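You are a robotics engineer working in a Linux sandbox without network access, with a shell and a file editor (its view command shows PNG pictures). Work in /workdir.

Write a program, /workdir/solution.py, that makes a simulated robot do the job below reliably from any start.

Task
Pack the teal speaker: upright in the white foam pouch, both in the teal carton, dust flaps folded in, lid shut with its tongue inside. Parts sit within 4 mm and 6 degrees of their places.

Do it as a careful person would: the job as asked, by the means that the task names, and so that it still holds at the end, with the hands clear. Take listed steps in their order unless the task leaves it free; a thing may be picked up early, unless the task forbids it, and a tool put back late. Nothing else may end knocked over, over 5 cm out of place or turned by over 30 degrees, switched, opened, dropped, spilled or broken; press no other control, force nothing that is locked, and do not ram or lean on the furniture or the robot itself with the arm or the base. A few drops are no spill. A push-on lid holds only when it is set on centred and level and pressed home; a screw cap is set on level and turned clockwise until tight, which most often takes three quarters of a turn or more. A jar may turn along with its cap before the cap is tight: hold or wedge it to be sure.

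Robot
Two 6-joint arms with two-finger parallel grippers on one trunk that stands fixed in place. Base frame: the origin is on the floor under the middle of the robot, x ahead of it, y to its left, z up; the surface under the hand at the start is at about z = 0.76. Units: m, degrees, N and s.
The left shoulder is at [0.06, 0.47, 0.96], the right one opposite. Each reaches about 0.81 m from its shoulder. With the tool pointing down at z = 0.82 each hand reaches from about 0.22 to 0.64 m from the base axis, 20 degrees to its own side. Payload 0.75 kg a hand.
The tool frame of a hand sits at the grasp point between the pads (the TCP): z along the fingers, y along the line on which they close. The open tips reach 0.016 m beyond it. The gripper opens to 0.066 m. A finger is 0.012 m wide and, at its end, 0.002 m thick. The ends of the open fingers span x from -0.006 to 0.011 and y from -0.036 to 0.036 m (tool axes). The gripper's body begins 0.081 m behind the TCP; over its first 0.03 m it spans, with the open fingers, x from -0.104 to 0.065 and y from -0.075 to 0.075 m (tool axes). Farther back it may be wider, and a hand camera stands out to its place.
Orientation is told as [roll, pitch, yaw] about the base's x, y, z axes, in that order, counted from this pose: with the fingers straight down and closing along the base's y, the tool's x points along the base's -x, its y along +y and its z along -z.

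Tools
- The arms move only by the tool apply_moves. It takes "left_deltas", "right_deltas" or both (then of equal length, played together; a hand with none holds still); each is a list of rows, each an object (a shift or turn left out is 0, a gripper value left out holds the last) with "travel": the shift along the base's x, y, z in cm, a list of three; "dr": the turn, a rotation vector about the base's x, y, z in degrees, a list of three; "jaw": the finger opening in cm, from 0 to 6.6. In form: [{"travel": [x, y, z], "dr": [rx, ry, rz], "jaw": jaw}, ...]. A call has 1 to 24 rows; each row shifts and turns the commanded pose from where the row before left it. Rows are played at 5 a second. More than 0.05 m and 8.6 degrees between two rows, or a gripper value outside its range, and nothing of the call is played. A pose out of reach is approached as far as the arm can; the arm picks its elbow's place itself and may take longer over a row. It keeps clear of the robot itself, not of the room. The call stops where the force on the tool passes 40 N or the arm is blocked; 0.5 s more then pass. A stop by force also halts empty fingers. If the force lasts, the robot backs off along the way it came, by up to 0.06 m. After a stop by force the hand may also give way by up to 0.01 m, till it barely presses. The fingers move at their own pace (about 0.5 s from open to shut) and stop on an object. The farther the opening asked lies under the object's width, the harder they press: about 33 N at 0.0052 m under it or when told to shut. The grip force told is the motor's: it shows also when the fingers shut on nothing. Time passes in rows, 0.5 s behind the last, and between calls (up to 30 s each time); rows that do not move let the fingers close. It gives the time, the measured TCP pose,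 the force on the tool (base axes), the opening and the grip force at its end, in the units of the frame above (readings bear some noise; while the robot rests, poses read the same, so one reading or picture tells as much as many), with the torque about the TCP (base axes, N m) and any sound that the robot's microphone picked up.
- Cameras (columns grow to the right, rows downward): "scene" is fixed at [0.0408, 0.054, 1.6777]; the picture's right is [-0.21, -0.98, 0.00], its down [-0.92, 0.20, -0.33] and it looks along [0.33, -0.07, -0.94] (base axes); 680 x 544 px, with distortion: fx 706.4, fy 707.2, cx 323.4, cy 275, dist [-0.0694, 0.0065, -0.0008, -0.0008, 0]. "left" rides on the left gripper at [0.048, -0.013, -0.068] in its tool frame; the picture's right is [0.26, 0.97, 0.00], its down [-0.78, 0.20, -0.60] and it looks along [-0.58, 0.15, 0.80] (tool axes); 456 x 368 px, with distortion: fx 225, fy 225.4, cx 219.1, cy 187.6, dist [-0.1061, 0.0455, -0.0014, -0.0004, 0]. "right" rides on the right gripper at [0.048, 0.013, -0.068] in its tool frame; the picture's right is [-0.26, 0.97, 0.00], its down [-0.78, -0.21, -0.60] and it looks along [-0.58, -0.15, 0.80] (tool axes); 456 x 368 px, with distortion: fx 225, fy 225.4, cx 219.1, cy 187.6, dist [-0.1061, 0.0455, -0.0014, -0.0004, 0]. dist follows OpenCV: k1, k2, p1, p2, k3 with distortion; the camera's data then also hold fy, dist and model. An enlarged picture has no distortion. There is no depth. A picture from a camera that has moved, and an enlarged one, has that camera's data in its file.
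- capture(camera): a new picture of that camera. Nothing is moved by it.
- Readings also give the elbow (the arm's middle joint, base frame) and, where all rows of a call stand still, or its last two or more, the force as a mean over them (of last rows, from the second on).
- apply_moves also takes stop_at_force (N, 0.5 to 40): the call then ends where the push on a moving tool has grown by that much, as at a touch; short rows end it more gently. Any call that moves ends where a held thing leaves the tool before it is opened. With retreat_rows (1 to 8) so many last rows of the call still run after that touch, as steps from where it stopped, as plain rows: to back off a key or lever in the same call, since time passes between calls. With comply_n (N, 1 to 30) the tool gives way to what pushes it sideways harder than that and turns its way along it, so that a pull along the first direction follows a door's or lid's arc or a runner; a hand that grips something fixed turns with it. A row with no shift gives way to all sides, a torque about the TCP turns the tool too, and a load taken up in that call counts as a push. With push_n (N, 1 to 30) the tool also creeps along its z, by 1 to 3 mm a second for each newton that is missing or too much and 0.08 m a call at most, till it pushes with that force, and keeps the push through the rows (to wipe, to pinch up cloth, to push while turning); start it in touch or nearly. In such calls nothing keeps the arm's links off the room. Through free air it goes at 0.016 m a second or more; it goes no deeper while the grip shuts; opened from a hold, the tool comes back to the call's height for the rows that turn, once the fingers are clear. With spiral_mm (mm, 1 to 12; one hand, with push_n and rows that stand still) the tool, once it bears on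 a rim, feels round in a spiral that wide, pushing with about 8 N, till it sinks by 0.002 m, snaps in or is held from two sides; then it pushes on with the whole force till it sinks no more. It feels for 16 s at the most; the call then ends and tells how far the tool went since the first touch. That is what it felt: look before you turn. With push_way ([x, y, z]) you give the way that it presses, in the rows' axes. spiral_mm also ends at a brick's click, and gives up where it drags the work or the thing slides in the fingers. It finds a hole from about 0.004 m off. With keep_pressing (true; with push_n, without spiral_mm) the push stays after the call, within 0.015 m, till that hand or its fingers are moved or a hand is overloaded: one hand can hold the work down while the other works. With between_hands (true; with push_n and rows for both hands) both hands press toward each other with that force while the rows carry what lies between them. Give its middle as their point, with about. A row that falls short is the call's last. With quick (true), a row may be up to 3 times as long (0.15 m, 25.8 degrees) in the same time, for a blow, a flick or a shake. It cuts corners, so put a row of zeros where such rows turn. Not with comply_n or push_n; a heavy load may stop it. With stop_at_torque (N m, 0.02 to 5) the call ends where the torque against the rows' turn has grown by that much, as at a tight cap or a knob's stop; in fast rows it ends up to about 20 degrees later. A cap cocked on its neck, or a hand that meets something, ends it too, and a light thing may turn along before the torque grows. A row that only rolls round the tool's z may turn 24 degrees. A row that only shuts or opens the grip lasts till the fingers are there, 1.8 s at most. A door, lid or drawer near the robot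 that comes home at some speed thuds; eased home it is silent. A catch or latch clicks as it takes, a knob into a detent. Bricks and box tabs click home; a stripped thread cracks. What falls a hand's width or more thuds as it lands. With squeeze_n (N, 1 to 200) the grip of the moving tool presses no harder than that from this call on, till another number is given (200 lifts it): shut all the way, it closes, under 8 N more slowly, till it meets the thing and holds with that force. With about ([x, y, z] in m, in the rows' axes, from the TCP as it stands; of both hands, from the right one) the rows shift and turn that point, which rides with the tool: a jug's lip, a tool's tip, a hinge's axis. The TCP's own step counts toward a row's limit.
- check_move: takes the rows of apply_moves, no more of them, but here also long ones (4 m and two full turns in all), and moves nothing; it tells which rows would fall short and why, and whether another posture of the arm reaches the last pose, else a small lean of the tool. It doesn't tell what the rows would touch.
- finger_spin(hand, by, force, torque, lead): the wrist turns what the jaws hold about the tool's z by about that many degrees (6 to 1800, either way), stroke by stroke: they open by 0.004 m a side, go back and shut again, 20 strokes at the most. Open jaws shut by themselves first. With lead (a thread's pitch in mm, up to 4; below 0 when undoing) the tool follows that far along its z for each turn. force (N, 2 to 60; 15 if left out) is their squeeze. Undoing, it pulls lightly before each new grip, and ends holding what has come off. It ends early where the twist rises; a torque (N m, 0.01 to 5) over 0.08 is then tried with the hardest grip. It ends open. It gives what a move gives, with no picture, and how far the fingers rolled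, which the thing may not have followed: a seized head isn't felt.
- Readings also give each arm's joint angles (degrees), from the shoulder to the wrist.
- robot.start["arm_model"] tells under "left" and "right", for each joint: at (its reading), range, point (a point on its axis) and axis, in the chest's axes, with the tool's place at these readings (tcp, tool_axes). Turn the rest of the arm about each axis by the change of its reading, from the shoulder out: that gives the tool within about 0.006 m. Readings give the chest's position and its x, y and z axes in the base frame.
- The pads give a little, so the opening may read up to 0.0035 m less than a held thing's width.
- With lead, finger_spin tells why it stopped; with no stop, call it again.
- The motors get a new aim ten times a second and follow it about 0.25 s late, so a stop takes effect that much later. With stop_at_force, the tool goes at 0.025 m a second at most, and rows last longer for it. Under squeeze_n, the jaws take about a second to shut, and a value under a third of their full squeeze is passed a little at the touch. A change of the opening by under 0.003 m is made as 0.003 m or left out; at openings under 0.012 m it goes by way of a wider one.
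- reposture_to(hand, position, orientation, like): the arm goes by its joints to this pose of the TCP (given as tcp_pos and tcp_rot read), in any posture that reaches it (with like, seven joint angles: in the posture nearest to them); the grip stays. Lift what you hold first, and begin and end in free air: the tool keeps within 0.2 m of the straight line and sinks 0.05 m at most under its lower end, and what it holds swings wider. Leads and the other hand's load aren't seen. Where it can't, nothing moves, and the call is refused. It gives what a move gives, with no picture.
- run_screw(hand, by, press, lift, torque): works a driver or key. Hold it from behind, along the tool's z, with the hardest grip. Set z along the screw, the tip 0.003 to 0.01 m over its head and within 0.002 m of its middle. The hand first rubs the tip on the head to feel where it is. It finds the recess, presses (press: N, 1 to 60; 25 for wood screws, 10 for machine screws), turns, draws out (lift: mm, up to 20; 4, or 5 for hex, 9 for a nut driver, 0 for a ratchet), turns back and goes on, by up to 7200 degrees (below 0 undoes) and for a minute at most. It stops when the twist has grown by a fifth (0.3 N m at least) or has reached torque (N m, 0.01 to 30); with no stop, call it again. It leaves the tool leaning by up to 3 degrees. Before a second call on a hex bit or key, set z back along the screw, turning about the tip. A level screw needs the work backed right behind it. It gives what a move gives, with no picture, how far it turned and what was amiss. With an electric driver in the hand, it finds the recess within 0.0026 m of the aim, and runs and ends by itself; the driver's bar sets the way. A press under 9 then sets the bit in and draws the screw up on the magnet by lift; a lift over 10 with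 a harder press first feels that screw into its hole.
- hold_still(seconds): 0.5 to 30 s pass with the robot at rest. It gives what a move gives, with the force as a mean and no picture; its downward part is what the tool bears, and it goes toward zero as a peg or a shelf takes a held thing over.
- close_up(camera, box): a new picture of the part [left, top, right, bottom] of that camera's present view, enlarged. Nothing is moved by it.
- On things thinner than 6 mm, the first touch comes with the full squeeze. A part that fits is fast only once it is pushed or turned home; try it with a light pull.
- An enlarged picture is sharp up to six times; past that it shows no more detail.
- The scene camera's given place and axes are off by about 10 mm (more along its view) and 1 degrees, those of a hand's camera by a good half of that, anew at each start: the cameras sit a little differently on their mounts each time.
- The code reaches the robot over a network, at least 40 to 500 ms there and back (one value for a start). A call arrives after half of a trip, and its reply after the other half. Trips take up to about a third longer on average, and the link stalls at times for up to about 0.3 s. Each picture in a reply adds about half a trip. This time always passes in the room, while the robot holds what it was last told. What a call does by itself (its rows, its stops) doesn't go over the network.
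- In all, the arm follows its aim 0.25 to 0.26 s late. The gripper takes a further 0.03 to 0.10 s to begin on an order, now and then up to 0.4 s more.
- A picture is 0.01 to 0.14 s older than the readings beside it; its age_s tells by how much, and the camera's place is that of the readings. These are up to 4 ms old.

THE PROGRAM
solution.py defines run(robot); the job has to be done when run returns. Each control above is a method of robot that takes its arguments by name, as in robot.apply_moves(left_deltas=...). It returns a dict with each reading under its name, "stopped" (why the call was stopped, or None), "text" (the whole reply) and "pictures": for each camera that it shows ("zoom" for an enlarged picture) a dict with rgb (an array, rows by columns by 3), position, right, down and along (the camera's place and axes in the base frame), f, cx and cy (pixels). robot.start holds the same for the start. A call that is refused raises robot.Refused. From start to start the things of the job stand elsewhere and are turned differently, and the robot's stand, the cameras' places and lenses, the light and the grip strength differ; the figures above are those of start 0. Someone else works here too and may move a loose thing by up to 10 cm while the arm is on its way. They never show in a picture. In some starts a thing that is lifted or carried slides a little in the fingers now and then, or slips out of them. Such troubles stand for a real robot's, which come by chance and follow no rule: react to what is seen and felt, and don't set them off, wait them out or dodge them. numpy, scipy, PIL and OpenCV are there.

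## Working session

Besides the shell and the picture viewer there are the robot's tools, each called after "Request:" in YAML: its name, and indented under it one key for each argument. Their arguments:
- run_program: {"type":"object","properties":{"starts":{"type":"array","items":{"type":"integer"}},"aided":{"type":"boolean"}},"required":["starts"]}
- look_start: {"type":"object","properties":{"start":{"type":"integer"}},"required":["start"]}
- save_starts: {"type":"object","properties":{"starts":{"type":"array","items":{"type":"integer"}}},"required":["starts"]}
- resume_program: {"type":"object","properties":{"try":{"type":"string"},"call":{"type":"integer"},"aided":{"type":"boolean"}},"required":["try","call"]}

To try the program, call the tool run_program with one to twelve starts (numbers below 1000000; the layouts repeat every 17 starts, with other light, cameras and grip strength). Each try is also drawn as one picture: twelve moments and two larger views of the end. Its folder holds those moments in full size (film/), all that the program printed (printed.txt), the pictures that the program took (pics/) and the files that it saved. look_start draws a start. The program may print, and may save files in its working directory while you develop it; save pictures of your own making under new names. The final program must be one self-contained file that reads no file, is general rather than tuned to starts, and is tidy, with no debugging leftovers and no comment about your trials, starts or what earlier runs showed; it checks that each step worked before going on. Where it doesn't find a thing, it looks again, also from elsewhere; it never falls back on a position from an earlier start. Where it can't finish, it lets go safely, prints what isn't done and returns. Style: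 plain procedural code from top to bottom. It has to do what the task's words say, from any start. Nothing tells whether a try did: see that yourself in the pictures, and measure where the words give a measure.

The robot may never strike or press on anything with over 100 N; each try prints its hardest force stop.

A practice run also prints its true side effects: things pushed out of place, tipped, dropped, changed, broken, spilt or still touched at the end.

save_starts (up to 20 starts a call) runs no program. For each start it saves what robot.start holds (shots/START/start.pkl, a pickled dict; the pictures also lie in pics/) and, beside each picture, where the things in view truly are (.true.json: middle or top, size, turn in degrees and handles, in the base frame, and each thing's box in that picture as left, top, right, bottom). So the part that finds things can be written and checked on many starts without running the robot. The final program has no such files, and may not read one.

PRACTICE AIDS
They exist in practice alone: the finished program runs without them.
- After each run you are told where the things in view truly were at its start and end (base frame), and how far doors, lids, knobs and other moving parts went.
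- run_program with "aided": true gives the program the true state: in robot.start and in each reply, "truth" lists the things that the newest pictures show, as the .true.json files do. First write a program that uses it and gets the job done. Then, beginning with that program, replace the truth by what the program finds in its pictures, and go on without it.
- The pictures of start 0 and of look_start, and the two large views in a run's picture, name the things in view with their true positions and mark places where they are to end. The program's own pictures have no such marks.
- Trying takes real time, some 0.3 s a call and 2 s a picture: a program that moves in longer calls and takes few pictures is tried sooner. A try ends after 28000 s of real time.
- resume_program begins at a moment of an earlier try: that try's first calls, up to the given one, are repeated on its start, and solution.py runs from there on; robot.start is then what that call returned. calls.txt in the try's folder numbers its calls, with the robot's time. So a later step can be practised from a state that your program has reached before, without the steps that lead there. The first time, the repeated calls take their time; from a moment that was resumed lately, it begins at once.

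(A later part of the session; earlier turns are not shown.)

View /workdir/runs/066_start73/film.png

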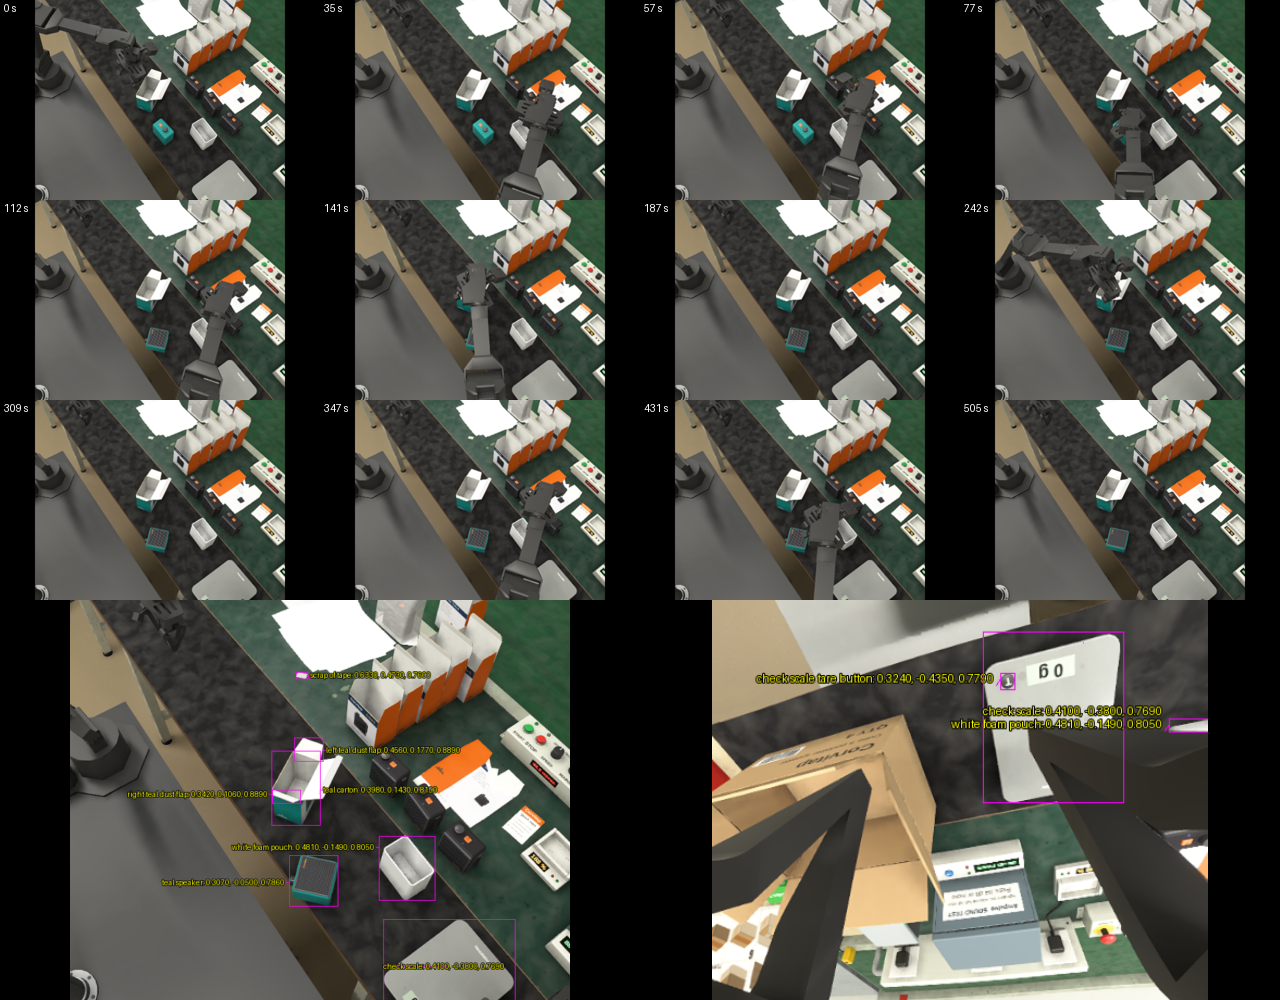

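```bash
cd /workdir && cat src/a_base.py src/b_shapes.py src/c_vision.py
```

```text
"""Pack the teal speaker into the foam pouch and the teal carton, and shut the carton.

The things are found by fitting their outlines to pictures. Each hand calibrates itself
from its own camera before it touches anything, and every step is checked by a new look.
Poses are 4x4 matrices, lengths are in metres and angles in radians.
"""
import itertools

import cv2
import numpy as np
from numpy.linalg import inv, norm
from scipy.optimize import least_squares
from scipy.spatial.transform import Rotation

DEG = np.pi / 180
TABLE = 0.76


class Trouble(Exception):
    """A step did not go as meant; the job goes on from a new look at the bench."""


# ---------------------------------------------------------------- geometry

def rx(a):
    c, s = np.cos(a), np.sin(a)
    return np.array([[1, 0, 0], [0, c, -s], [0, s, c]])


def ry(a):
    c, s = np.cos(a), np.sin(a)
    return np.array([[c, 0, s], [0, 1, 0], [-s, 0, c]])


def rz(a):
    c, s = np.cos(a), np.sin(a)
    return np.array([[c, -s, 0], [s, c, 0], [0, 0, 1]])


def frame(R=np.eye(3), p=(0, 0, 0)):
    T = np.eye(4)
    T[:3, :3], T[:3, 3] = R, p
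    return T


def shift(x=0, y=0, z=0):
    return frame(p=(x, y, z))


def apply(T, points):
    return np.asarray(points) @ T[:3, :3].T + T[:3, 3]


def unit(v):
    return v / np.maximum(norm(v, axis=-1, keepdims=True), 1e-12)


def turn(vector):
    return Rotation.from_rotvec(vector).as_matrix()


def from_six(x):
    return frame(turn(x[3:]), x[:3])


def to_six(T):
    return np.r_[T[:3, 3], Rotation.from_matrix(T[:3, :3]).as_rotvec()]


def blend(A, B, u):
    step = to_six(inv(A) @ B)
    return A @ from_six(u * step)


def yaw_of(T):
    return np.arctan2(T[1, 0] - T[0, 1], T[0, 0] + T[1, 1])


def tilt_of(T):
    return np.arccos(np.clip(T[2, 2], -1, 1))


def levelled(T, height):
    """The pose stood upright about the point at that height on its axis."""
    return frame(rz(yaw_of(T)), apply(T, [0, 0, height]) - [0, 0, height])


# ---------------------------------------------------------------- shapes
# A mesh has vertices V, triangles F, their colours C and edges E (two vertices, two
# triangles). A thing's frame lies in the middle of its foot, with x along its length.
# Its 'form' holds what can change in its shape: the carton's folds, the foam's width.

NOTHING, DARK, SHADE, TEAL, WHITE = range(5)
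HEIGHT = {'speaker': 0.085, 'pouch': 0.090, 'carton': 0.117}
HALF_SIZE = {'speaker': (0.0435, 0.026), 'pouch': (0.0504, 0.031), 'carton': (0.0565, 0.035)}
FLAP_HINGE, FLAP_LENGTH = (0.0555, 0.116), 0.038
LID_HINGE, LID_LENGTH, TONGUE_LENGTH = (-0.034, 0.118), 0.0667, 0.016
FLAPS, LID, TONGUE = (0, 1), 2, 3                    # the folds: flap at +x, flap at -x, lid, tongue
OPEN_FOLDS = np.array([132, 132, 141, 100]) * DEG
LATER_FOLDS = np.array([[42, 42, 141, 100], [42, 42, 100, 35], [10, 10, 28, 40], [0, 0, 0, 88]]) * DEG
TIP = np.array([0.0036, 0, 0.016])                   # middle of the fingertips, tool axes
WIDE = 0.066
FLIPS = (np.eye(4), frame(rz(np.pi)))


def loft(loops, colours, T=np.eye(4)):
    """A closed mesh through loops of points; colours are: first cap, each band, last cap."""
    n, last = len(loops[0]), (len(loops) - 1) * len(loops[0])
    faces = [(0, i + 1, i, colours[0]) for i in range(1, n - 1)]
    faces += [(last, last + i, last + i + 1, colours[-1]) for i in range(1, n - 1)]
    for k, i in itertools.product(range(len(loops) - 1), range(n)):
        a, b = k * n + i, k * n + (i + 1) % n
        faces += [(a, b, b + n, colours[k + 1]), (a, b + n, a + n, colours[k + 1])]
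    V, F, C = apply(T, np.concatenate(loops)), np.array(faces)[:, :3], np.array(faces)[:, 3]
    if np.linalg.det(V[F]).sum() < 0:
        F = F[:, ::-1]
    sides = {}
    for f, corners in enumerate(F):
        for i in range(3):
            sides.setdefault(tuple(sorted((corners[i], corners[i - 1]))), []).append(f)
    return dict(V=V, F=F, C=C, E=np.array([ends + tuple(f) for ends, f in sides.items()]))


def join(meshes):
    nv = np.cumsum([0] + [len(m['V']) for m in meshes])
    nf = np.cumsum([0] + [len(m['F']) for m in meshes])
    return dict(V=np.concatenate([m['V'] for m in meshes]),
                C=np.concatenate([m['C'] for m in meshes]),
                F=np.concatenate([m['F'] + v for m, v in zip(meshes, nv)]),
                E=np.concatenate([m['E'] + [v, v, f, f] for m, v, f in zip(meshes, nv, nf)]))


def moved(mesh, T):
    return dict(mesh, V=apply(T, mesh['V']))


def rect(x0, x1, y0, y1):
    return [(x0, y0), (x1, y0), (x1, y1), (x0, y1)]


def rounded(a, b, r, z, n=4):
    return [(sx * (a - r) + r * np.cos(u + k * np.pi / 2), sy * (b - r) + r * np.sin(u + k * np.pi / 2), z)
            for k, (sx, sy) in enumerate([(1, 1), (-1, 1), (-1, -1), (1, -1)])
            for u in np.linspace(0, np.pi / 2, n)]


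def slab(outline, z0, z1, colours, T=np.eye(4)):
    return loft([[(x, y, z) for x, y in outline] for z in (z0, z1)], colours, T)


def speaker_mesh(form=()):
    a, b, h, r = HALF_SIZE['speaker'][0], 0.0252, HEIGHT['speaker'], 0.0062
    levels = [(r - r * np.sin(u), r - r * np.cos(u)) for u in np.linspace(0.12, np.pi / 2, 4)]
    levels += [(inset, h - z) for inset, z in levels[::-1]]
    body = loft([rounded(a - i, b - i, r - i, z) for i, z in levels], [TEAL] * 9)
    grille = loft([rounded(0.0392, 0.0378, 0.004, y, 3) for y in (0.023, 0.0268)], [DARK] * 3,
                  frame(rx(np.pi / 2), [0, 0, 0.042]))
    knob = slab([(0.0104 * np.cos(u) - 0.0121, 0.0104 * np.sin(u)) for u in np.arange(16) * np.pi / 8],
                h, 0.0953, [DARK] * 3)
    key = slab(rect(0.0098, 0.0254, -0.0058, 0.0058), h, 0.0867, [DARK] * 3)
    return join([body, grille, knob, key])


def pouch_mesh(form):
    (a, b), h, r, w = HALF_SIZE['pouch'], HEIGHT['pouch'], 0.0077, 0.0031
    return loft([rounded(a, b, r, 0), rounded(a, b, r, h), rounded(a - w, b - w, r - w, h),
                 rounded(a - w, b - w, r - w, w)], [WHITE, WHITE, WHITE, SHADE, SHADE], np.diag([1, *form, 1, 1]))


def carton_mesh(folds):
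    """The carton with its flaps, lid and tongue; a lowered lid darkens what is under it."""
    (a, b), h, w, band, up = HALF_SIZE['carton'], HEIGHT['carton'], 0.0015, 0.096, rx(np.pi / 2)
    shade, teal, white = (SHADE, TEAL, WHITE) if folds[LID] > 60 * DEG else (DARK, DARK, DARK)
    flaps, body = [], [slab(rect(-a, a, -b, b), 0, w, [DARK, DARK, shade])]
    for end, fold in zip((1, -1), folds):
        wall = frame(rz((end + 1) * np.pi / 2) @ up)
        body.append(slab(rect(-a, a, 0, band), b - w, b, [shade, SHADE, WHITE], wall))
        body.append(slab(rect(-a, a, band, h), b - w, b, [shade, SHADE, TEAL], wall))
        body.append(slab(rect(-b, b, 0, FLAP_HINGE[1]), a - w, a + 1e-5, [shade, TEAL, TEAL],
                         frame(rz(end * np.pi / 2) @ up)))
        flap = [(0, -0.033), (-end * FLAP_LENGTH, -0.0297), (-end * FLAP_LENGTH, 0.020), (0, 0.0335)]
        flaps.append(slab(flap, -w / 2, w / 2, [white, white, teal],
                          frame(ry(end * fold), [end * FLAP_HINGE[0], 0, FLAP_HINGE[1]])))
    hinge = frame(rx(folds[LID]), [0, *LID_HINGE])
    lid = slab(rect(-a, a, 0, LID_LENGTH - w / 2), -w / 2, w / 2, [white, WHITE, TEAL], hinge)
    half = [(0.0545, 0), (0.0545, TONGUE_LENGTH / 2), (0.048, TONGUE_LENGTH)]
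    tongue = slab(half + [(-x, y) for x, y in half[::-1]], -w / 2, w / 2, [white, WHITE, WHITE],
                  hinge @ frame(rx(-folds[TONGUE]), [0, LID_LENGTH, 0]))
    return join([*body, *flaps, lid, tongue])


def fingers_mesh(form):
    sections = [(0.016, rect(-0.0014, 0.0086, -0.0002, 0.0016)),
                (-0.038, rect(-0.0222, 0.018, 0.0059, 0.0291)),
                (-0.060, rect(-0.030, 0.026, 0.008, 0.032))]
    return join([loft([[(x, side * (form[0] / 2 + y), z) for x, y in outline] for z, outline in sections],
                      [DARK] * 4) for side in (1, -1)])


BUILD = {'speaker': speaker_mesh, 'pouch': pouch_mesh, 'carton': carton_mesh}
FIRST_FORM = {'speaker': np.zeros(0), 'pouch': np.ones(1), 'carton': OPEN_FOLDS}


# ---------------------------------------------------------------- vision
# Poses and meshes in this part are in the camera's frame.

def camera_of(pic):
    x = unit(np.asarray(pic['right']))
    z = unit(pic['along'] - x * (x @ pic['along']))
    return frame(np.stack([x, np.cross(z, x), z], 1), pic['position'])


def pixels(pic, P):
    z = np.maximum(P[..., 2], 1e-3)
    x, y = P[..., 0] / z, P[..., 1] / z
    if 'dist' in pic:
        k1, k2, p1, p2, k3 = pic['dist']
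        r2 = np.minimum(x * x + y * y, 3)
        g = 1 + r2 * (k1 + r2 * (k2 + r2 * k3))
        x, y = (x * g + 2 * p1 * x * y + p2 * (r2 + 2 * x * x),
                y * g + p1 * (r2 + 2 * y * y) + 2 * p2 * x * y)
    return np.stack([pic['f'] * x + pic['cx'], pic.get('fy', pic['f']) * y + pic['cy']], -1)


def in_view(pic, uv, margin=4):
    return ((uv > margin) & (uv < np.array(pic['rgb'].shape[1::-1]) - 1 - margin)).all(-1)


def channels(pic):
    """Whiteness, tealness and log brightness of a picture."""
    if 'channels' not in pic:
        rgb = cv2.GaussianBlur(pic['rgb'].astype(np.float32), (0, 0), 0.8) / 255
        teal = np.clip(rgb[..., 1:].min(2) - rgb[..., 0], 0, 1) * 1.6
        pic['channels'] = np.stack([rgb.min(2), teal, np.log(rgb.mean(2) + 0.1)], -1)
    return pic['channels']


def sample(image, uv):
    rows = np.float32(uv).reshape(-1, uv.shape[-2], 2)
    values = [cv2.remap(image, part, None, cv2.INTER_LINEAR, borderMode=cv2.BORDER_REPLICATE)
              for part in np.array_split(rows, 1 + len(rows) // 30000)]
    return np.concatenate(values).reshape(uv.shape[:-1] + image.shape[2:])


def first_hit(mesh, rays):
    """How far along each ray the mesh is met (in ray lengths), its colour there and the triangle."""
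    corners = mesh['V'][mesh['F']]
    volume = np.linalg.det(corners)
    front = volume < 0
    corners = corners[front]
    a, b, c = (np.float32(rays) @ np.float32(np.cross(corners[:, i], corners[:, i - 1]).T) for i in range(3))
    nearness = np.where((a >= 0) & (b >= 0) & (c >= 0), (a + b + c) / -volume[front], 0)
    best, face = nearness.max(1), np.flatnonzero(front)[nearness.argmax(1)]
    return 1 / np.maximum(best, 1e-6), np.where(best > 0, mesh['C'][face], NOTHING), face


def pick_rows(table, keep):
    return {key: column[keep] for key, column in table.items()}


def outline(mesh, T, others=(), step=0.003):
    """The visible edge points P of a mesh at pose T, in the mesh's own frame.

    Each lies at the share u between two vertices. The normal N points from the colour 'low' to
    the colour 'high'.
    """
    mesh = moved(mesh, T)
    V, E, C = mesh['V'], mesh['E'], mesh['C']
    front = np.linalg.det(V[mesh['F']]) < 0
    one, two = front[E[:, 2]], front[E[:, 3]]
    E = E[(one != two) | (one & two & (C[E[:, 2]] != C[E[:, 3]]))]
    start, span = V[E[:, 0]], V[E[:, 1]] - V[E[:, 0]]
    count = np.round(norm(np.cross(unit(start), span), axis=1) / step + 0.15).astype(int)
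    k = np.repeat(np.arange(len(E)), count)
    u = (np.concatenate([np.arange(n) for n in count]) + 0.5) / count[k]
    P = start[k] + u[:, None] * span[k]
    N = unit(np.cross(P, span[k]))
    rays = np.concatenate([P + 0.0006 * N, P - 0.0006 * N, P])
    depth, (a, b, _), face = (column.reshape(3, -1) for column in first_hit(join([mesh, *others]), rays))
    hidden = (1 - depth) * norm(P, axis=1)
    keep = (a != b) & (hidden[2] < 0.003) & ((hidden < 0.008) | (face < len(C))).all(0) & (P[:, 2] > 0.02)
    N = np.where((a > b)[:, None], N, -N)
    return pick_rows(dict(P=apply(inv(T), P), N=N @ T[:3, :3], high=np.maximum(a, b), low=np.minimum(a, b),
                          ends=E[k, :2], u=u[:, None]), keep)


def is_bright(edges):
    return edges['high'] > DARK


def is_strong(edges):
    """Which edge points have a bright colour against a dark one, or teal against any."""
    high, low = edges['high'], edges['low']
    return (high == TEAL) | (low == TEAL) | ((high > DARK) & (low <= DARK))


def contrast(edges, rise):
    """The rise across each edge point in the channels that tell its two colours apart."""
    high, low = edges['high'][:, None], edges['low'][:, None]
    return np.select([high == TEAL, low == TEAL, high == DARK],
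                     [rise[..., 1], rise[..., 0] - rise[..., 1], np.abs(rise[..., 2])], rise[..., 0])


def on_screen(pic, T, edges):
    P = apply(T, edges['P'])
    uv = pixels(pic, P)
    along = unit(pixels(pic, P + 1e-4 * np.cross(unit(P), edges['N'] @ T[:3, :3].T)) - uv)
    return uv, np.stack([along[:, 1], -along[:, 0]], 1)


def match_edges(pic, T, edges, reach):
    """For each edge point, the picture's edge within reach pixels: its place, normal and weight."""
    uv, n = on_screen(pic, T, edges)
    each = np.arange(len(uv))
    s = np.arange(-int(reach) - 3.0, int(reach) + 4)
    line = uv[:, None] + s[None, :, None] * n[:, None]
    profile = sum(sample(channels(pic), line + k * (n[:, None, ::-1] * [1, -1])) for k in (-1.5, 0, 1.5)) / 3
    rise = contrast(edges, profile[:, 2:] - profile[:, :-2])
    peak = (rise[:, 1:-1] >= rise[:, 2:]) & (rise[:, 1:-1] >= rise[:, :-2])
    j = (peak * np.minimum(rise[:, 1:-1], 0.25 + 0.1 * rise[:, 1:-1]) * np.exp(-0.7 * (s[2:-2] / reach) ** 2)).argmax(1)
    a, b, c = (rise[each, j + k] for k in range(3))
    offset = s[j + 2] + np.clip(0.5 * (a - c) / np.minimum(a - 2 * b + c, -1e-6), -0.5, 0.5)
    weight = np.clip((b - 0.015) / 0.08, 0, 1) * peak[each, j] * in_view(pic, uv)
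    weight *= np.where((edges['high'] == WHITE) & (edges['low'] == SHADE), 0.5, 1)
    return uv + offset[:, None] * n, n, weight


def fit(pic, build, T, form, others, spread, reach=0.008, use=None):
    """Refine a pose and a form by the picture's edges; spread tells how far each may change.

    Returns both, and the share of the visible outline that the picture bears out.
    """
    middle = frame(p=build(form)['V'].mean(0))
    before, after, x = T @ middle, inv(middle), np.r_[np.zeros(6), form]
    start, prior = x, np.diag(np.asarray(spread) ** -2.0)
    scale = pic['f'] / norm(before[:3, 3])
    for width in np.geomspace(reach, 0.0008, 7):
        width = max(width * scale, 2.5)
        mesh = build(form)
        edges = outline(mesh, T, others)
        edges = pick_rows(edges, (use or is_bright)(edges))
        if len(edges['P']) < 10:
            return T, form, 0
        goal, n, weight = match_edges(pic, T, edges, width)
        bends = np.zeros((*edges['P'].shape, len(form)))
        for k, change in enumerate(np.eye(len(form))):
            slope = ((build(form + 1e-4 * change)['V'] - mesh['V']) / 1e-4)[edges['ends']]
            bends[..., k] = slope[:, 0] + edges['u'] * (slope[:, 1] - slope[:, 0])

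        def miss(x):
            P = apply(before @ from_six(x[:6]) @ after, edges['P'] + bends @ (x[6:] - form))
            return ((pixels(pic, P) - goal) * n).sum(1)

        for part in (0.6, 0.4, 0.3, 0.25):
            r = miss(x)
            J = np.stack([miss(x + 1e-5 * v) - r for v in np.eye(len(x))], 1) / 1e-5
            w = weight / (1 + (r / (part * width)) ** 2) ** 2 / (0.6 * width) ** 2
            x = x - np.linalg.solve(J.T @ (J * w[:, None]) + prior, J.T @ (w * r) + prior @ (x - start))
        good = (np.abs(miss(x)) < max(1.5, 0.0008 * scale)) & (weight > 0.2)
        T, form = before @ from_six(x[:6]) @ after, x[6:]
    counted = in_view(pic, goal) & (True if use else is_strong(edges))
    return T, form, (good & counted).sum() / max(counted.sum(), 30)


def best_of(fits):
    return max(fits, key=lambda entry: entry[2], default=(None, None, 0))


def support(pic, mesh, T, others, shifts):
    """How well the picture shows each strong edge point in view, from -1 to 1, for each shift."""
    edges = outline(mesh, T, others, step=0.006)
    edges = pick_rows(edges, is_strong(edges))
    if len(edges['P']) < 4:
        return np.zeros((1, len(shifts)))
    across = on_screen(pic, T, edges)[1][:, None] * max(1.5, 0.0025 * pic['f'] / norm(T[:3, 3]))
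    uv = pixels(pic, apply(T, edges['P'])[:, None] + shifts)
    rise = sample(channels(pic), uv + across) - sample(channels(pic), uv - across)
    return np.clip(contrast(edges, rise) / 0.25, -1, 1) * in_view(pic, uv)


def search(pic, mesh, T, shifts, yaws, others=()):
    """The best of some shifts and turns about the pose T, as (score, pose)."""
    found = []
    for yaw in yaws:
        score = support(pic, mesh, T @ frame(rz(yaw)), others, shifts @ T[:3, :3].T).mean(0)
        found.append((score.max(), T @ frame(rz(yaw), shifts[score.argmax()])))
    return max(found, key=lambda entry: entry[0])


def search_folds(pic, T, folds, others):
    """Try all angles of each of the carton's folds in turn for the best match of teal and white.

    White does not speak for a dust flap, as the pale floor may lie behind it.
    """
    rays = apply(T, [0, -0.02, HEIGHT['carton']]) + grid(0.12, 0.003) @ rz(0.3)
    rays = rays[in_view(pic, pixels(pic, rays))]
    white, teal, _ = sample(channels(pic), pixels(pic, rays)[None])[0].T
    teal, white = np.clip((teal - 0.6 * white - 0.1) / 0.1, -1, 1), np.clip((white - 0.35) / 0.1, -1, 1)
    behind, colour_behind, _ = first_hit(join(others), rays)

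    def score(trial):
        depth, colour, _ = first_hit(moved(carton_mesh(trial), T), rays)
        colour = np.where(depth < behind, colour, colour_behind)
        gain = np.minimum(white, 0 if part in FLAPS else 1)[colour == WHITE].sum() + teal[colour == TEAL].sum()
        return gain - 20 * min(norm(trial - folds), 0.5)

    for part in (LID, *FLAPS, TONGUE, LID):
        trials = np.tile(folds, (33, 1))
        trials[:, part] = np.linspace(0, OPEN_FOLDS[part] + 12 * DEG, len(trials))
        folds = max([folds, *trials], key=score)
    return folds


def grid(span, step, axes=2):
    line = np.arange(-span, span + step / 2, step)
    return np.stack(np.meshgrid(line, line, line if axes == 3 else 0), -1).reshape(-1, 3)


def enlarge(robot, name, lens, points, margin=6):
    """An enlarged picture round some points, or None if they are out of the camera's view."""
    size = np.array(lens['rgb'].shape[1::-1])
    uv = pixels(lens, points)
    low, high = np.maximum(uv.min(0) - margin, 0), np.minimum(uv.max(0) + margin, size)
    if (high - low).min() < 20:
        return None
    return robot.close_up(camera=name, box=[int(v) for v in (*low, *high)])['pictures']['zoom']


def padded(mesh, pad):
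    """The corners of a box round the mesh."""
    return np.array(list(itertools.product(*zip(mesh['V'].min(0) - pad, mesh['V'].max(0) + pad))))
```

```bash
cd /workdir && cat src/d_arm.py src/e_look.py
```

```text
# ---------------------------------------------------------------- arms
# The joints' readings are off by constant angles ('offset'), and the camera sits off its
# given place ('mount'). Both are found from pictures. 'hand' poses are true ones.

DOWN = np.diag([-1.0, 1.0, -1.0])
TOOL_AXES = ry(-np.pi / 2) @ DOWN
PLAY = np.array([0.30, 0.78, 0.42, 0.10, 0.12, 0.26]) * DEG     # half the friction's dead band
SAG = np.array([0, -0.9, -0.65, 0, 0, 0]) * DEG                 # how far the joints give under the arm's weight
LOWEST = np.array([-170, -100, 26, -170, 15, -171]) * DEG
HIGHEST = np.array([170, 66, 165, 170, 122, 171]) * DEG
EASY_ELBOW = 45 * DEG                                           # a straighter arm is unsteady
OVER_ALL = 0.21                                                 # a height over all things


def forward(arm, q):
    upper, fore, tool, crank = arm['links']
    R = rz(q[0]) @ ry(q[1] + q[2] - np.pi / 2)
    wrist = arm['shoulder'] + (rz(q[0]) @ ry(q[1] + crank))[:, 2] * upper + R[:, 0] * fore
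    R = R @ rx(q[3]) @ ry(q[4]) @ rx(q[5]) @ TOOL_AXES
    return frame(R, wrist + tool * R[:, 2])


def inverse(arm, T):
    """The joint angles for a tool pose; out of reach, the arm comes out stretched."""
    upper, fore, tool, crank = arm['links']
    w = T[:3, 3] - tool * T[:3, 2] - arm['shoulder']
    d = min(norm(w), upper + fore - 1e-6)
    waist = np.arctan2(w[1], w[0])
    lift = np.arctan2(norm(w[:2]), w[2]) - np.arccos((upper**2 + d * d - fore**2) / (2 * upper * d)) - crank
    elbow = np.arccos((d * d - upper**2 - fore**2) / (2 * upper * fore)) + crank
    M = (rz(waist) @ ry(lift + elbow - np.pi / 2)).T @ T[:3, :3] @ TOOL_AXES.T
    return np.array([waist, lift, elbow, np.arctan2(M[1, 0], -M[2, 0]), np.arccos(np.clip(M[0, 0], -1, 1)),
                     np.arctan2(M[0, 1], M[0, 2])])


def tool_read(reply, side):
    R = Rotation.from_euler('xyz', reply[side + '_tcp_rot'], degrees=True).as_matrix()
    return frame(R @ DOWN, reply[side + '_tcp_pos'])


def new_arm(robot, side):
    model, chest = robot.start['arm_model'][side], np.array(robot.start['chest position'])
    shoulder, elbow, wrist = (np.array(model['point'][i]) for i in (1, 3, 5))
    crank = np.arctan2(norm((elbow - shoulder)[:2]) * np.sign((elbow - shoulder)[:2] @ (wrist - shoulder)[:2]),
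                       (elbow - shoulder)[2]) - model['at'][1] * DEG
    tool, lens = tool_read(robot.start, side), robot.start['pictures'][side]
    given = inv(tool) @ camera_of(lens)
    arm = dict(robot=robot, side=side, shoulder=np.round(chest + shoulder, 3), lens=lens,
               links=(norm(elbow - shoulder), norm(wrist - elbow), norm(model['tcp'] - wrist), crank),
               given=given, mount=given, offset=np.zeros(6), trim=np.eye(4), views=[], ready=False, held=None,
               shut=False, brightest=0, sag=SAG, gap=robot.start[side + '_grip_width'])
    arm['q'] = inverse(arm, tool)
    arm['aim'] = forward(arm, arm['q'] + SAG)
    if norm(to_six(frame(DOWN) @ tool)[3:]) < 2.5 * DEG:        # told to point straight down, the hand sags a little
        arm['aim'][:3, :3] = DOWN
    return arm


def hand(arm, q=None):
    return forward(arm, (arm['q'] if q is None else q) + arm['offset']) @ arm['trim']


def joints_for(arm, H):
    return inverse(arm, H @ inv(arm['trim'])) - arm['offset']


def reaches(arm, H, spare=0):
    q = joints_for(arm, H)
    return bool((q > LOWEST + spare).all() and (q < HIGHEST - spare).all())


def drive(arm, path, jaw=None, touching=False, rest=0, **options):
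    """Play a path of joint angles, then so many rows of rest.

    The command leads each moving joint by its friction, and by the sag that earlier moves showed.
    """
    side, start = arm['side'], arm['q']
    rows, aim, expected, way = [], arm['aim'], start, np.zeros(6)
    for q in path:
        gone = q - expected
        way = np.sign(gone) * ((np.abs(gone) > 0.05 * DEG) | (gone * way > 0))
        last, aim, expected = aim, forward(arm, q + arm['sag'] + way * PLAY), expected + np.abs(way) * gone
        step = to_six(inv(last) @ aim)
        count = int(max(norm(step[:3]) / 0.048, norm(step[3:]) / (8.4 * DEG))) + 1
        travel, spin = last[:3, :3] @ step[:3] * 100 / count, last[:3, :3] @ step[3:] / DEG / count
        rows += [dict(travel=travel.tolist(), dr=spin.tolist()) for _ in range(count)]
    rows += [{} for _ in range(rest if rows else max(rest, 1))]
    if jaw is not None:
        rows[0]['jaw'], arm['shut'] = jaw * 100, jaw == 0
    for first in range(0, len(rows), 24):
        reply = arm['robot'].apply_moves(**{side + '_deltas': rows[first:first + 24]}, **options)
        if reply['stopped']:
            break
    tool = tool_read(reply, side)
    arm.update(q=inverse(arm, tool), gap=reply[side + '_grip_width'], aim=tool if reply['stopped'] else aim)
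    if reply['stopped']:
        if 'left the tool' in reply['stopped']:
            forget_load(arm)
        raise Trouble('the %s arm was stopped: %s' % (side, reply['stopped']))
    if not touching:
        trust = np.interp(np.abs(expected - start).max(), [2 * DEG, 20 * DEG], [0.5, 0.9])
        arm['sag'] = np.clip(arm['sag'] + trust * (expected - arm['q']), -5 * DEG, 5 * DEG)
    return reply


def forget_load(arm):
    if arm['held'] and arm['held']['name'] == 'pouch':
        reshape(arm['held'], FIRST_FORM['pouch'])
    arm['held'] = None


def nudge(arm, step, rows=1, rest=1):
    """Shift the command a little; unlike a new aim, this cannot overshoot. Rows go by tenths of a millimetre."""
    step = rows * np.round(step / rows, 4)
    deltas = [dict(travel=(step * 100 / rows).tolist())] * rows + [{}] * rest
    reply = arm['robot'].apply_moves(**{arm['side'] + '_deltas': deltas})
    arm.update(q=inverse(arm, tool_read(reply, arm['side'])), aim=shift(*step) @ arm['aim'])


def eased(count):
    """Shares of a way that begin and end gently."""
    speed = np.minimum(1, np.minimum(np.arange(1, count + 3), np.arange(count + 2, 0, -1)) / 3)
    return np.cumsum(speed) / speed.sum()


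def line_to(arm, H, step, start=None):
    """Joint angles along a straight line to the pose H, with the wrist kept within its range."""
    qa = arm['q'] if start is None else joints_for(arm, start)
    qb = joints_for(arm, H)
    A, B = hand(arm, np.r_[qa[:5], 0]), hand(arm, np.r_[qb[:5], 0])
    length = max(norm(B[:3, 3] - A[:3, 3]) / step, np.abs(qb - qa).max() / (250 * DEG * step))
    path = []
    for u in eased(int(length) + 1) if length > 0.05 else ():
        spin = (1 - u) * qa[5] + u * qb[5]
        q = joints_for(arm, blend(A, B, u))
        path.append(np.r_[q[:5], spin + q[5]])
    return path


def move(arm, poses, step=0.03, **options):
    """Go in straight lines through some poses."""
    path = []
    for start, H in zip([None, *poses], poses):
        path += line_to(arm, H, step, start)
    return drive(arm, path, **options)


def settle(arm, H, point, within=0.0008, below=0.005):
    """Correct by the readings till that point of the hand is in its place.

    Small misses are left to the wrist, whose joints have the least friction.
    """
    for _ in range(6):
        now = hand(arm)
        miss, twist = apply(H, point) - apply(now, point), yaw_of(H @ inv(now))
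        wrist = apply(now, [0, 0, -arm['links'][2]])
        lever = apply(now, point) - wrist
        swing = turn(np.cross(lever, miss * [1, 1, 0]) / (lever @ lever) - twist * unit(lever))
        goal = frame(swing, wrist) @ frame(p=-wrist) @ now
        if not -0.0025 < miss[2] < below or tilt_of(H @ inv(goal)) > 1.2 * DEG:
            goal = shift(z=-np.clip(miss[2], 0, below) * (miss[2] < below)) @ H
        elif norm(miss[:2]) < within and abs(twist) < 0.5 * DEG:
            break
        drive(arm, [joints_for(arm, goal)], rest=1)


def set_jaw(arm, gap, **options):
    return drive(arm, [], jaw=gap, touching=True, rest=2, **options)


def leaned(arm, H, point, most, elbow=LOWEST[2]):
    """The pose leaned about a point of the hand till the elbow is bent that far, or None."""
    pivot = apply(H, point)
    axis = unit(np.cross(pivot - arm['shoulder'], [0, 0, 1]))
    for lean in np.linspace(0, most, int(most / (1.5 * DEG)) + 2):
        pose = frame(turn(lean * axis), pivot) @ frame(p=-pivot) @ H
        if joints_for(arm, pose)[2] > elbow:
            return pose if reaches(arm, pose) else None
    return None


def within_reach(arm, H, point, most):
    """The pose, leaned by a share of the allowed angle for a steady arm, or by all of it for reach."""
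    for share, elbow in ((0.5, EASY_ELBOW), (0.7, 35 * DEG), (1, LOWEST[2])):
        pose = leaned(arm, H, point, share * most, elbow)
        if pose is not None:
            return pose
    raise Trouble('the %s arm does not reach its work' % arm['side'])


def lowest_point(arm):
    """The foot of what the hand holds, or else its fingertips."""
    return arm['hold'][:3, 3] if arm['held'] else TIP


def lifted(arm, H, height):
    """The pose raised till its lowest point is that high over the bench."""
    point = lowest_point(arm)
    H = shift(z=max(0, TABLE + height - apply(H, point)[2])) @ H
    pose = leaned(arm, H, point, 40 * DEG, 32 * DEG)
    return H if pose is None else pose


def drawn_back(arm, distance):
    """The hand's pose drawn back along its fingers."""
    return lifted(arm, hand(arm) @ shift(z=-distance), 0)


def park(arm):
    """Take the hand out of the way and out of the scene camera's view of the work."""
    H = frame(DOWN, [0.30, 0.50 * np.sign(arm['shoulder'][1]), 1.05])
    if norm(hand(arm)[:3, 3] - H[:3, 3]) > 0.03:
        low = apply(hand(arm), lowest_point(arm))[2] < TABLE + OVER_ALL - 0.02
        back = drawn_back(arm, 0.06 * (low and not arm['held']))
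        move(arm, [back, lifted(arm, back, OVER_ALL), H], step=0.025 if arm['held'] else 0.045)


# ---------------------------------------------------------------- finding the things

MAT_DEPTH = 0.28
FREE = [0.03] * 3 + [0.1] * 3                        # how far a fit may shift and turn a pose
STANDING = [0.03, 0.03, 0.0005, 0.002, 0.002, 0.1]
FORM_SPREAD = {'speaker': [], 'pouch': [1e-4], 'carton': [0.05] * 4}


def new_thing(name):
    thing = dict(name=name, pose=None, touches=0, carried=0, contents=[], seats=np.zeros((0, 2)))
    reshape(thing, FIRST_FORM[name])
    return thing


def reshape(thing, form):
    """Give a thing its form, its mesh and points along its edges to keep clear of."""
    mesh = BUILD[thing['name']](form)
    ends = mesh['V'][mesh['E'][:, :2]]
    points = np.concatenate([ends[:, 0] + u * (ends[:, 1] - ends[:, 0]) for u in np.linspace(0, 1, 12)])
    points = points[np.unique(np.round(points / 0.008), axis=0, return_index=True)[1]]
    thing.update(form=np.array(form), mesh=mesh, points=points)


def meshes_of(things, view, but=()):
    """The meshes of the things with a known place, as seen from a camera at that pose."""
    return [moved(thing['mesh'], inv(view) @ thing['pose']) for thing in things.values()
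            if thing['pose'] is not None and thing['name'] not in but]


def find_on_bench(pic, view, thing):
    """Search a picture of the bench for a thing; returns its pose or None."""
    name, top = thing['name'], HEIGHT[thing['name']]
    white, teal = channels(pic)[..., 0] > 0.3, channels(pic)[..., 1] > 0.3
    share = cv2.blur(np.float32(teal if name == 'speaker' else white | teal), (25, 25))
    shifts, loaded = grid(0.04, 0.004), name == 'carton' and thing['contents']
    for form in [thing['form'], *LATER_FOLDS] if loaded else [thing['form']]:
        yaws = np.arange(0, 180 if name == 'pouch' else 360, 6) * DEG
        if loaded and form[LID] < 120 * DEG:
            yaws = np.arange(-72, 73, 6) * DEG
        mesh, found = BUILD[name](form), []
        for x, y in itertools.product(np.arange(0.25, 0.66, 0.08), np.arange(-0.32, 0.33, 0.08)):
            T = inv(view) @ shift(x, y, TABLE)
            uv = pixels(pic, apply(T, shifts + [0, 0, top]))
            likely = (sample(share, uv[None])[0] > 0.3) & in_view(pic, uv)
            if likely.any():
                found.append(search(pic, mesh, T, shifts[likely], yaws))
        T, _, quality = best_of(fit(pic, BUILD[name], T, form, (), [0.03] * 5 + [0.2] + FORM_SPREAD[name])
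                                for _, T in sorted(found, key=lambda entry: -entry[0])[:8])
        if quality > 0.74 and tilt_of(view @ T) < 10 * DEG:
            reshape(thing, form)
            ray = apply(view @ T, [0, 0, top]) - view[:3, 3]
            place = view[:3, 3] + ray * (TABLE + top - view[2, 3]) / ray[2]
            return frame(rz(yaw_of(view @ T)), place - [0, 0, top])
    return None


def find_by_hand(arms, thing):
    """Search the bench for a thing from several places with the hands' cameras."""
    for arm in arms:
        park(arm)
    for arm, aside in itertools.product(arms, (0.18, 0.03)):
        R = ry(5 * DEG) @ DOWN
        H = leaned(arm, frame(R, [0.30, aside * np.sign(arm['shoulder'][1]), TABLE + 0.30]), TIP, 30 * DEG)
        if H is not None and not arm['held']:
            move(arm, [H], step=0.045, jaw=WIDE)
            pic = arm['robot'].capture(camera=arm['side'])['pictures'][arm['side']]
            pose = find_on_bench(pic, hand(arm) @ arm['mount'], thing)
            park(arm)
            if pose is not None:
                return pose
    raise Trouble('the %s is not in sight' % thing['name'])


def work_area(pic, things):
    """The corners of the patch of the black mat from its near edge to the farthest of the things.

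    The near edge may be hidden or dark, so it is reckoned from the far one, where the green bench begins.
    """
    feet = np.concatenate([apply(thing['pose'], rounded(*HALF_SIZE[name], 0, 0)) for name, thing in things.items()])
    low, high = feet.min(0)[:2], feet.max(0)[:2]
    x, y = np.meshgrid(np.arange(0.45, low[0] + MAT_DEPTH + 0.04, 0.002), np.arange(-0.25, 0.25, 0.004))
    points = apply(inv(camera_of(pic)), np.stack([x, y, np.full_like(x, TABLE)], -1))
    rgb = np.log(sample(np.float32(pic['rgb']), pixels(pic, points)) + 8)
    step = np.float32([[-1] * 8 + [0] * 3 + [1] * 8]) / 8
    greener = np.median(cv2.filter2D(np.clip(rgb[..., 1] - rgb[..., 0], -0.4, 0.4), -1, step), axis=0)
    if greener.max() > 0.08:
        low[0] = min(low[0], x[0, greener.argmax()] - MAT_DEPTH)
    return np.array([low - [0, 0.02], high + [0, 0.02]])


def find_fingers(arm):
    """Find where the camera sits on the hand from the outline of the open fingers.

    They are as dark as the mat, so each pixel is taken from the brightest of all pictures so far.
    """
    form, T = np.array([arm['gap']]), inv(arm['given'])
    pic = arm['robot'].close_up(camera=arm['side'], box=[0, 0, *arm['lens']['rgb'].shape[1::-1]])['pictures']['zoom']
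    arm['brightest'] = np.maximum(arm['brightest'], pic['rgb'])
    pic = dict(pic, rgb=arm['brightest'])

    def near_tips(edges):
        return edges['P'][:, 2] > -0.025

    edges = outline(fingers_mesh(form), T, step=0.002)
    edges = pick_rows(edges, near_tips(edges))
    smooth = cv2.GaussianBlur(channels(pic)[..., 2], (0, 0), 1.2)
    slopes = np.stack([cv2.Sobel(smooth, cv2.CV_32F, 1, 0), cv2.Sobel(smooth, cv2.CV_32F, 0, 1)], -1) / 4
    shifts, scores = grid(0.018, 0.001, axes=3), []
    for some in np.array_split(shifts, 20):
        slope = sample(slopes, pixels(pic, apply(T, edges['P'])[None] + some[:, None]))
        darker = np.maximum(-(slope * on_screen(pic, T, edges)[1]).sum(-1), 0)
        scores.append(np.minimum(darker * (darker / (norm(slope, axis=-1) + 1e-6)) ** 4, 0.06).mean(1))
    T = frame(p=shifts[np.concatenate(scores).argmax()]) @ T
    arm['mount'] = inv(fit(pic, fingers_mesh, T, form, (), [0.01] * 3 + [0.006] * 3 + [1e-6], 0.0015, near_tips)[0])


def calibrate(arm):
    """Find the joints' offsets: things stand upright on the bench and stay put between views."""
    def misses(x):
        trim, out, last = from_six(x[6:]), [x / np.repeat([1.5 * DEG, 0.001, 0.5 * DEG], [6, 3, 3])], {}
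        for key, q, seen in arm['views']:
            T = forward(arm, q + x[:6]) @ trim @ arm['mount'] @ seen
            noise = 0.6 * DEG if key[0] == 'carton' else 0.3 * DEG
            out += [T[:2, 2] / noise, [(T[2, 3] - TABLE - HEIGHT[key[0]]) / 0.003]]
            if key in last:
                out.append(to_six(inv(last[key]) @ T)[[0, 1, 2, 5]] / [0.0005, 0.0005, 0.001, 0.2 * DEG])
            last[key] = T
        return np.concatenate(out)

    x = np.r_[arm['offset'], to_six(arm['trim'])]
    for scale in (8, 1.5):
        x = least_squares(misses, x, loss='cauchy', f_scale=scale, x_scale=0.01, max_nfev=15).x
    arm['offset'], arm['trim'] = x[:6], from_six(x[6:])


def hand_picture(arm, points):
    """An enlarged picture from the hand's camera round some points in the base frame."""
    if arm['held']:
        points = np.r_[points, apply(hand(arm) @ arm['hold'], padded(arm['held']['mesh'], 0.008))]
    pic = enlarge(arm['robot'], arm['side'], arm['lens'], apply(inv(hand(arm) @ arm['mount']), points))
    if pic is None:
        raise Trouble('the %s hand does not see its work' % arm['side'])
    arm['q'] = inverse(arm, camera_of(pic) @ inv(arm['given']))
    return pic, hand(arm) @ arm['mount']


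def in_hand(arm):
    """The meshes of the fingers and of what they hold, in the camera's frame."""
    meshes = [fingers_mesh([arm['gap']])]
    if arm['held']:
        meshes.append(moved(arm['held']['mesh'], arm['hold']))
    return [moved(mesh, inv(arm['mount'])) for mesh in meshes]


def check_load(arm):
    if arm['held'] and arm['held']['name'] != 'carton' and arm['gap'] < 0.03:
        name = arm['held']['name']
        forget_load(arm)
        raise Trouble('the %s is not in the fingers' % name)


def measure_hold(arm, things, pic):
    """See how the load sits in the fingers, where it may have slid or swung; False if it is not made out.

    The empty pouch gives too much to be measured, and the carton is held too near.
    """
    check_load(arm)
    thing = arm['held']
    if thing['name'] == 'carton' or thing['name'] == 'pouch' and not thing['contents']:
        return True
    others = in_hand(arm)[:1] + meshes_of(things, hand(arm) @ arm['mount'])
    spread = [0.01] * 3 + [0.05] * 3 + [0.03] * len(thing['form'])
    changes = [shift(x, 0, z) for z in (0, -0.008) for x in (0, 0.01, -0.01, 0.02, -0.02)]
    for change in changes + [frame(ry(swing * DEG)) for swing in (12, -12, 25, -25)]:
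        grip = frame(p=apply(inv(arm['hold']), TIP))
        T, form, quality = fit(pic, BUILD[thing['name']], inv(arm['mount']) @ arm['hold'] @ grip @ change @ inv(grip),
                               thing['form'], others, spread, 0.006, is_bright)
        if quality > 0.6:
            arm['hold'] = arm['mount'] @ T
            reshape(thing, form)
            return True
    return False


def look(arm, things, name, doubt=0.015, spread=STANDING, needed=True, least=0.62):
    """Measure a standing thing with the hand's camera; doubt is how far off it may be.

    Returns the picture and the thing's pose in the camera's frame.
    """
    thing, top = things[name], HEIGHT[name]
    for doubt in (doubt, 0.07) if needed else (doubt,):
        pic, view = hand_picture(arm, apply(thing['pose'], padded(thing['mesh'], doubt)))
        if arm['held'] and not measure_hold(arm, things, pic):
            raise Trouble('the %s has moved in the fingers' % arm['held']['name'])
        others, form = in_hand(arm) + meshes_of(things, view, but=[name]), thing['form']
        yaws = np.linspace(-1, 1, 7) * min(300 * doubt, 15) * DEG
        T = search(pic, thing['mesh'], inv(view) @ thing['pose'], grid(doubt, 0.002), yaws, others)[1]
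        if name == 'carton':
            if needed and thing['contents']:
                form = search_folds(pic, T, form, others + [moved(mesh, T) for mesh in thing['contents']])
            form = np.where(np.abs(form - OPEN_FOLDS) < 10 * DEG, OPEN_FOLDS, form)
        T, form, quality = fit(pic, BUILD[name], T, form, others, spread + FORM_SPREAD[name], min(doubt, 0.008))
        if quality > least and tilt_of(view @ T) < 10 * DEG:
            break
    else:
        if needed:
            raise Trouble('the %s is not where it was seen before' % name)
        return pic, None
    if spread is FREE and quality > 0.8 and len(arm['views']) < 14:
        arm['views'].append(((name, thing['touches']), arm['q'], T @ shift(z=top)))
        calibrate(arm)
    thing['pose'] = levelled(hand(arm) @ arm['mount'] @ T, top)
    reshape(thing, form)
    return pic, T


def bearing(arm, point):
    return np.arctan2(point[1] - arm['shoulder'][1], point[0] - arm['shoulder'][0])


def viewpoint(arm, thing, yaw, distance, lean=0):
    """A pose from which the hand's camera sees a thing's top past the fingertips, or None."""
    target = apply(thing['pose'], [0, 0, HEIGHT[thing['name']]])
    sight = distance * unit(np.array([-0.25, 0, 1])) + arm['mount'][:3, 3]
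    sight += np.array([-0.03, 0, 0.04]) * (thing['name'] == 'carton')
    for lean in np.arange(lean, 50 * DEG, 3 * DEG):
        R = turn(-lean * rz(bearing(arm, target))[:, 1]) @ rz(yaw) @ DOWN
        H = frame(R, target - R @ sight)
        H = shift(z=max(0, TABLE + OVER_ALL + 0.03 * np.sin(lean) - apply(H, TIP)[2])) @ H
        if reaches(arm, H, spare=8 * DEG):
            return H
    return None


def view_from_above(arm, things, name, yaw=None, doubt=0.02):
    """Move the empty hand over a thing, turned to about that yaw, and look at it."""
    thing = things[name]
    yaw = yaw_of(hand(arm) @ frame(DOWN)) if yaw is None else yaw
    for yaw in (yaw, bearing(arm, thing['pose'][:3, 3])):
        H = viewpoint(arm, thing, yaw, 0.19)
        if H is not None:
            move(arm, [lifted(arm, hand(arm), OVER_ALL), H], step=0.04, jaw=WIDE, squeeze_n=200)
            whole = name == 'pouch' or name == 'carton' and thing['form'][:3].min() > 120 * DEG
            return look(arm, things, name, doubt, FREE if whole else STANDING)
    raise Trouble('the %s arm cannot look at the %s' % (arm['side'], name))


def get_ready(arm, things, name):
    """Calibrate an arm by looking at a thing from several sides."""
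    find_fingers(arm)
    for swing, distance, lean in ((0, 0.23, 8), (-80, 0.19, 0), (-20, 0.27, 28), (80, 0.19, 0), (20, 0.18, 0)):
        yaw = bearing(arm, things[name]['pose'][:3, 3]) + swing * DEG
        H = viewpoint(arm, things[name], yaw, distance, lean * DEG)
        if H is not None:
            move(arm, [H], step=0.04)
            if len(arm['views']) < 3:
                find_fingers(arm)
            look(arm, things, name, 0.025 if arm['views'] else 0.06, FREE)
    arm['ready'] = True
```

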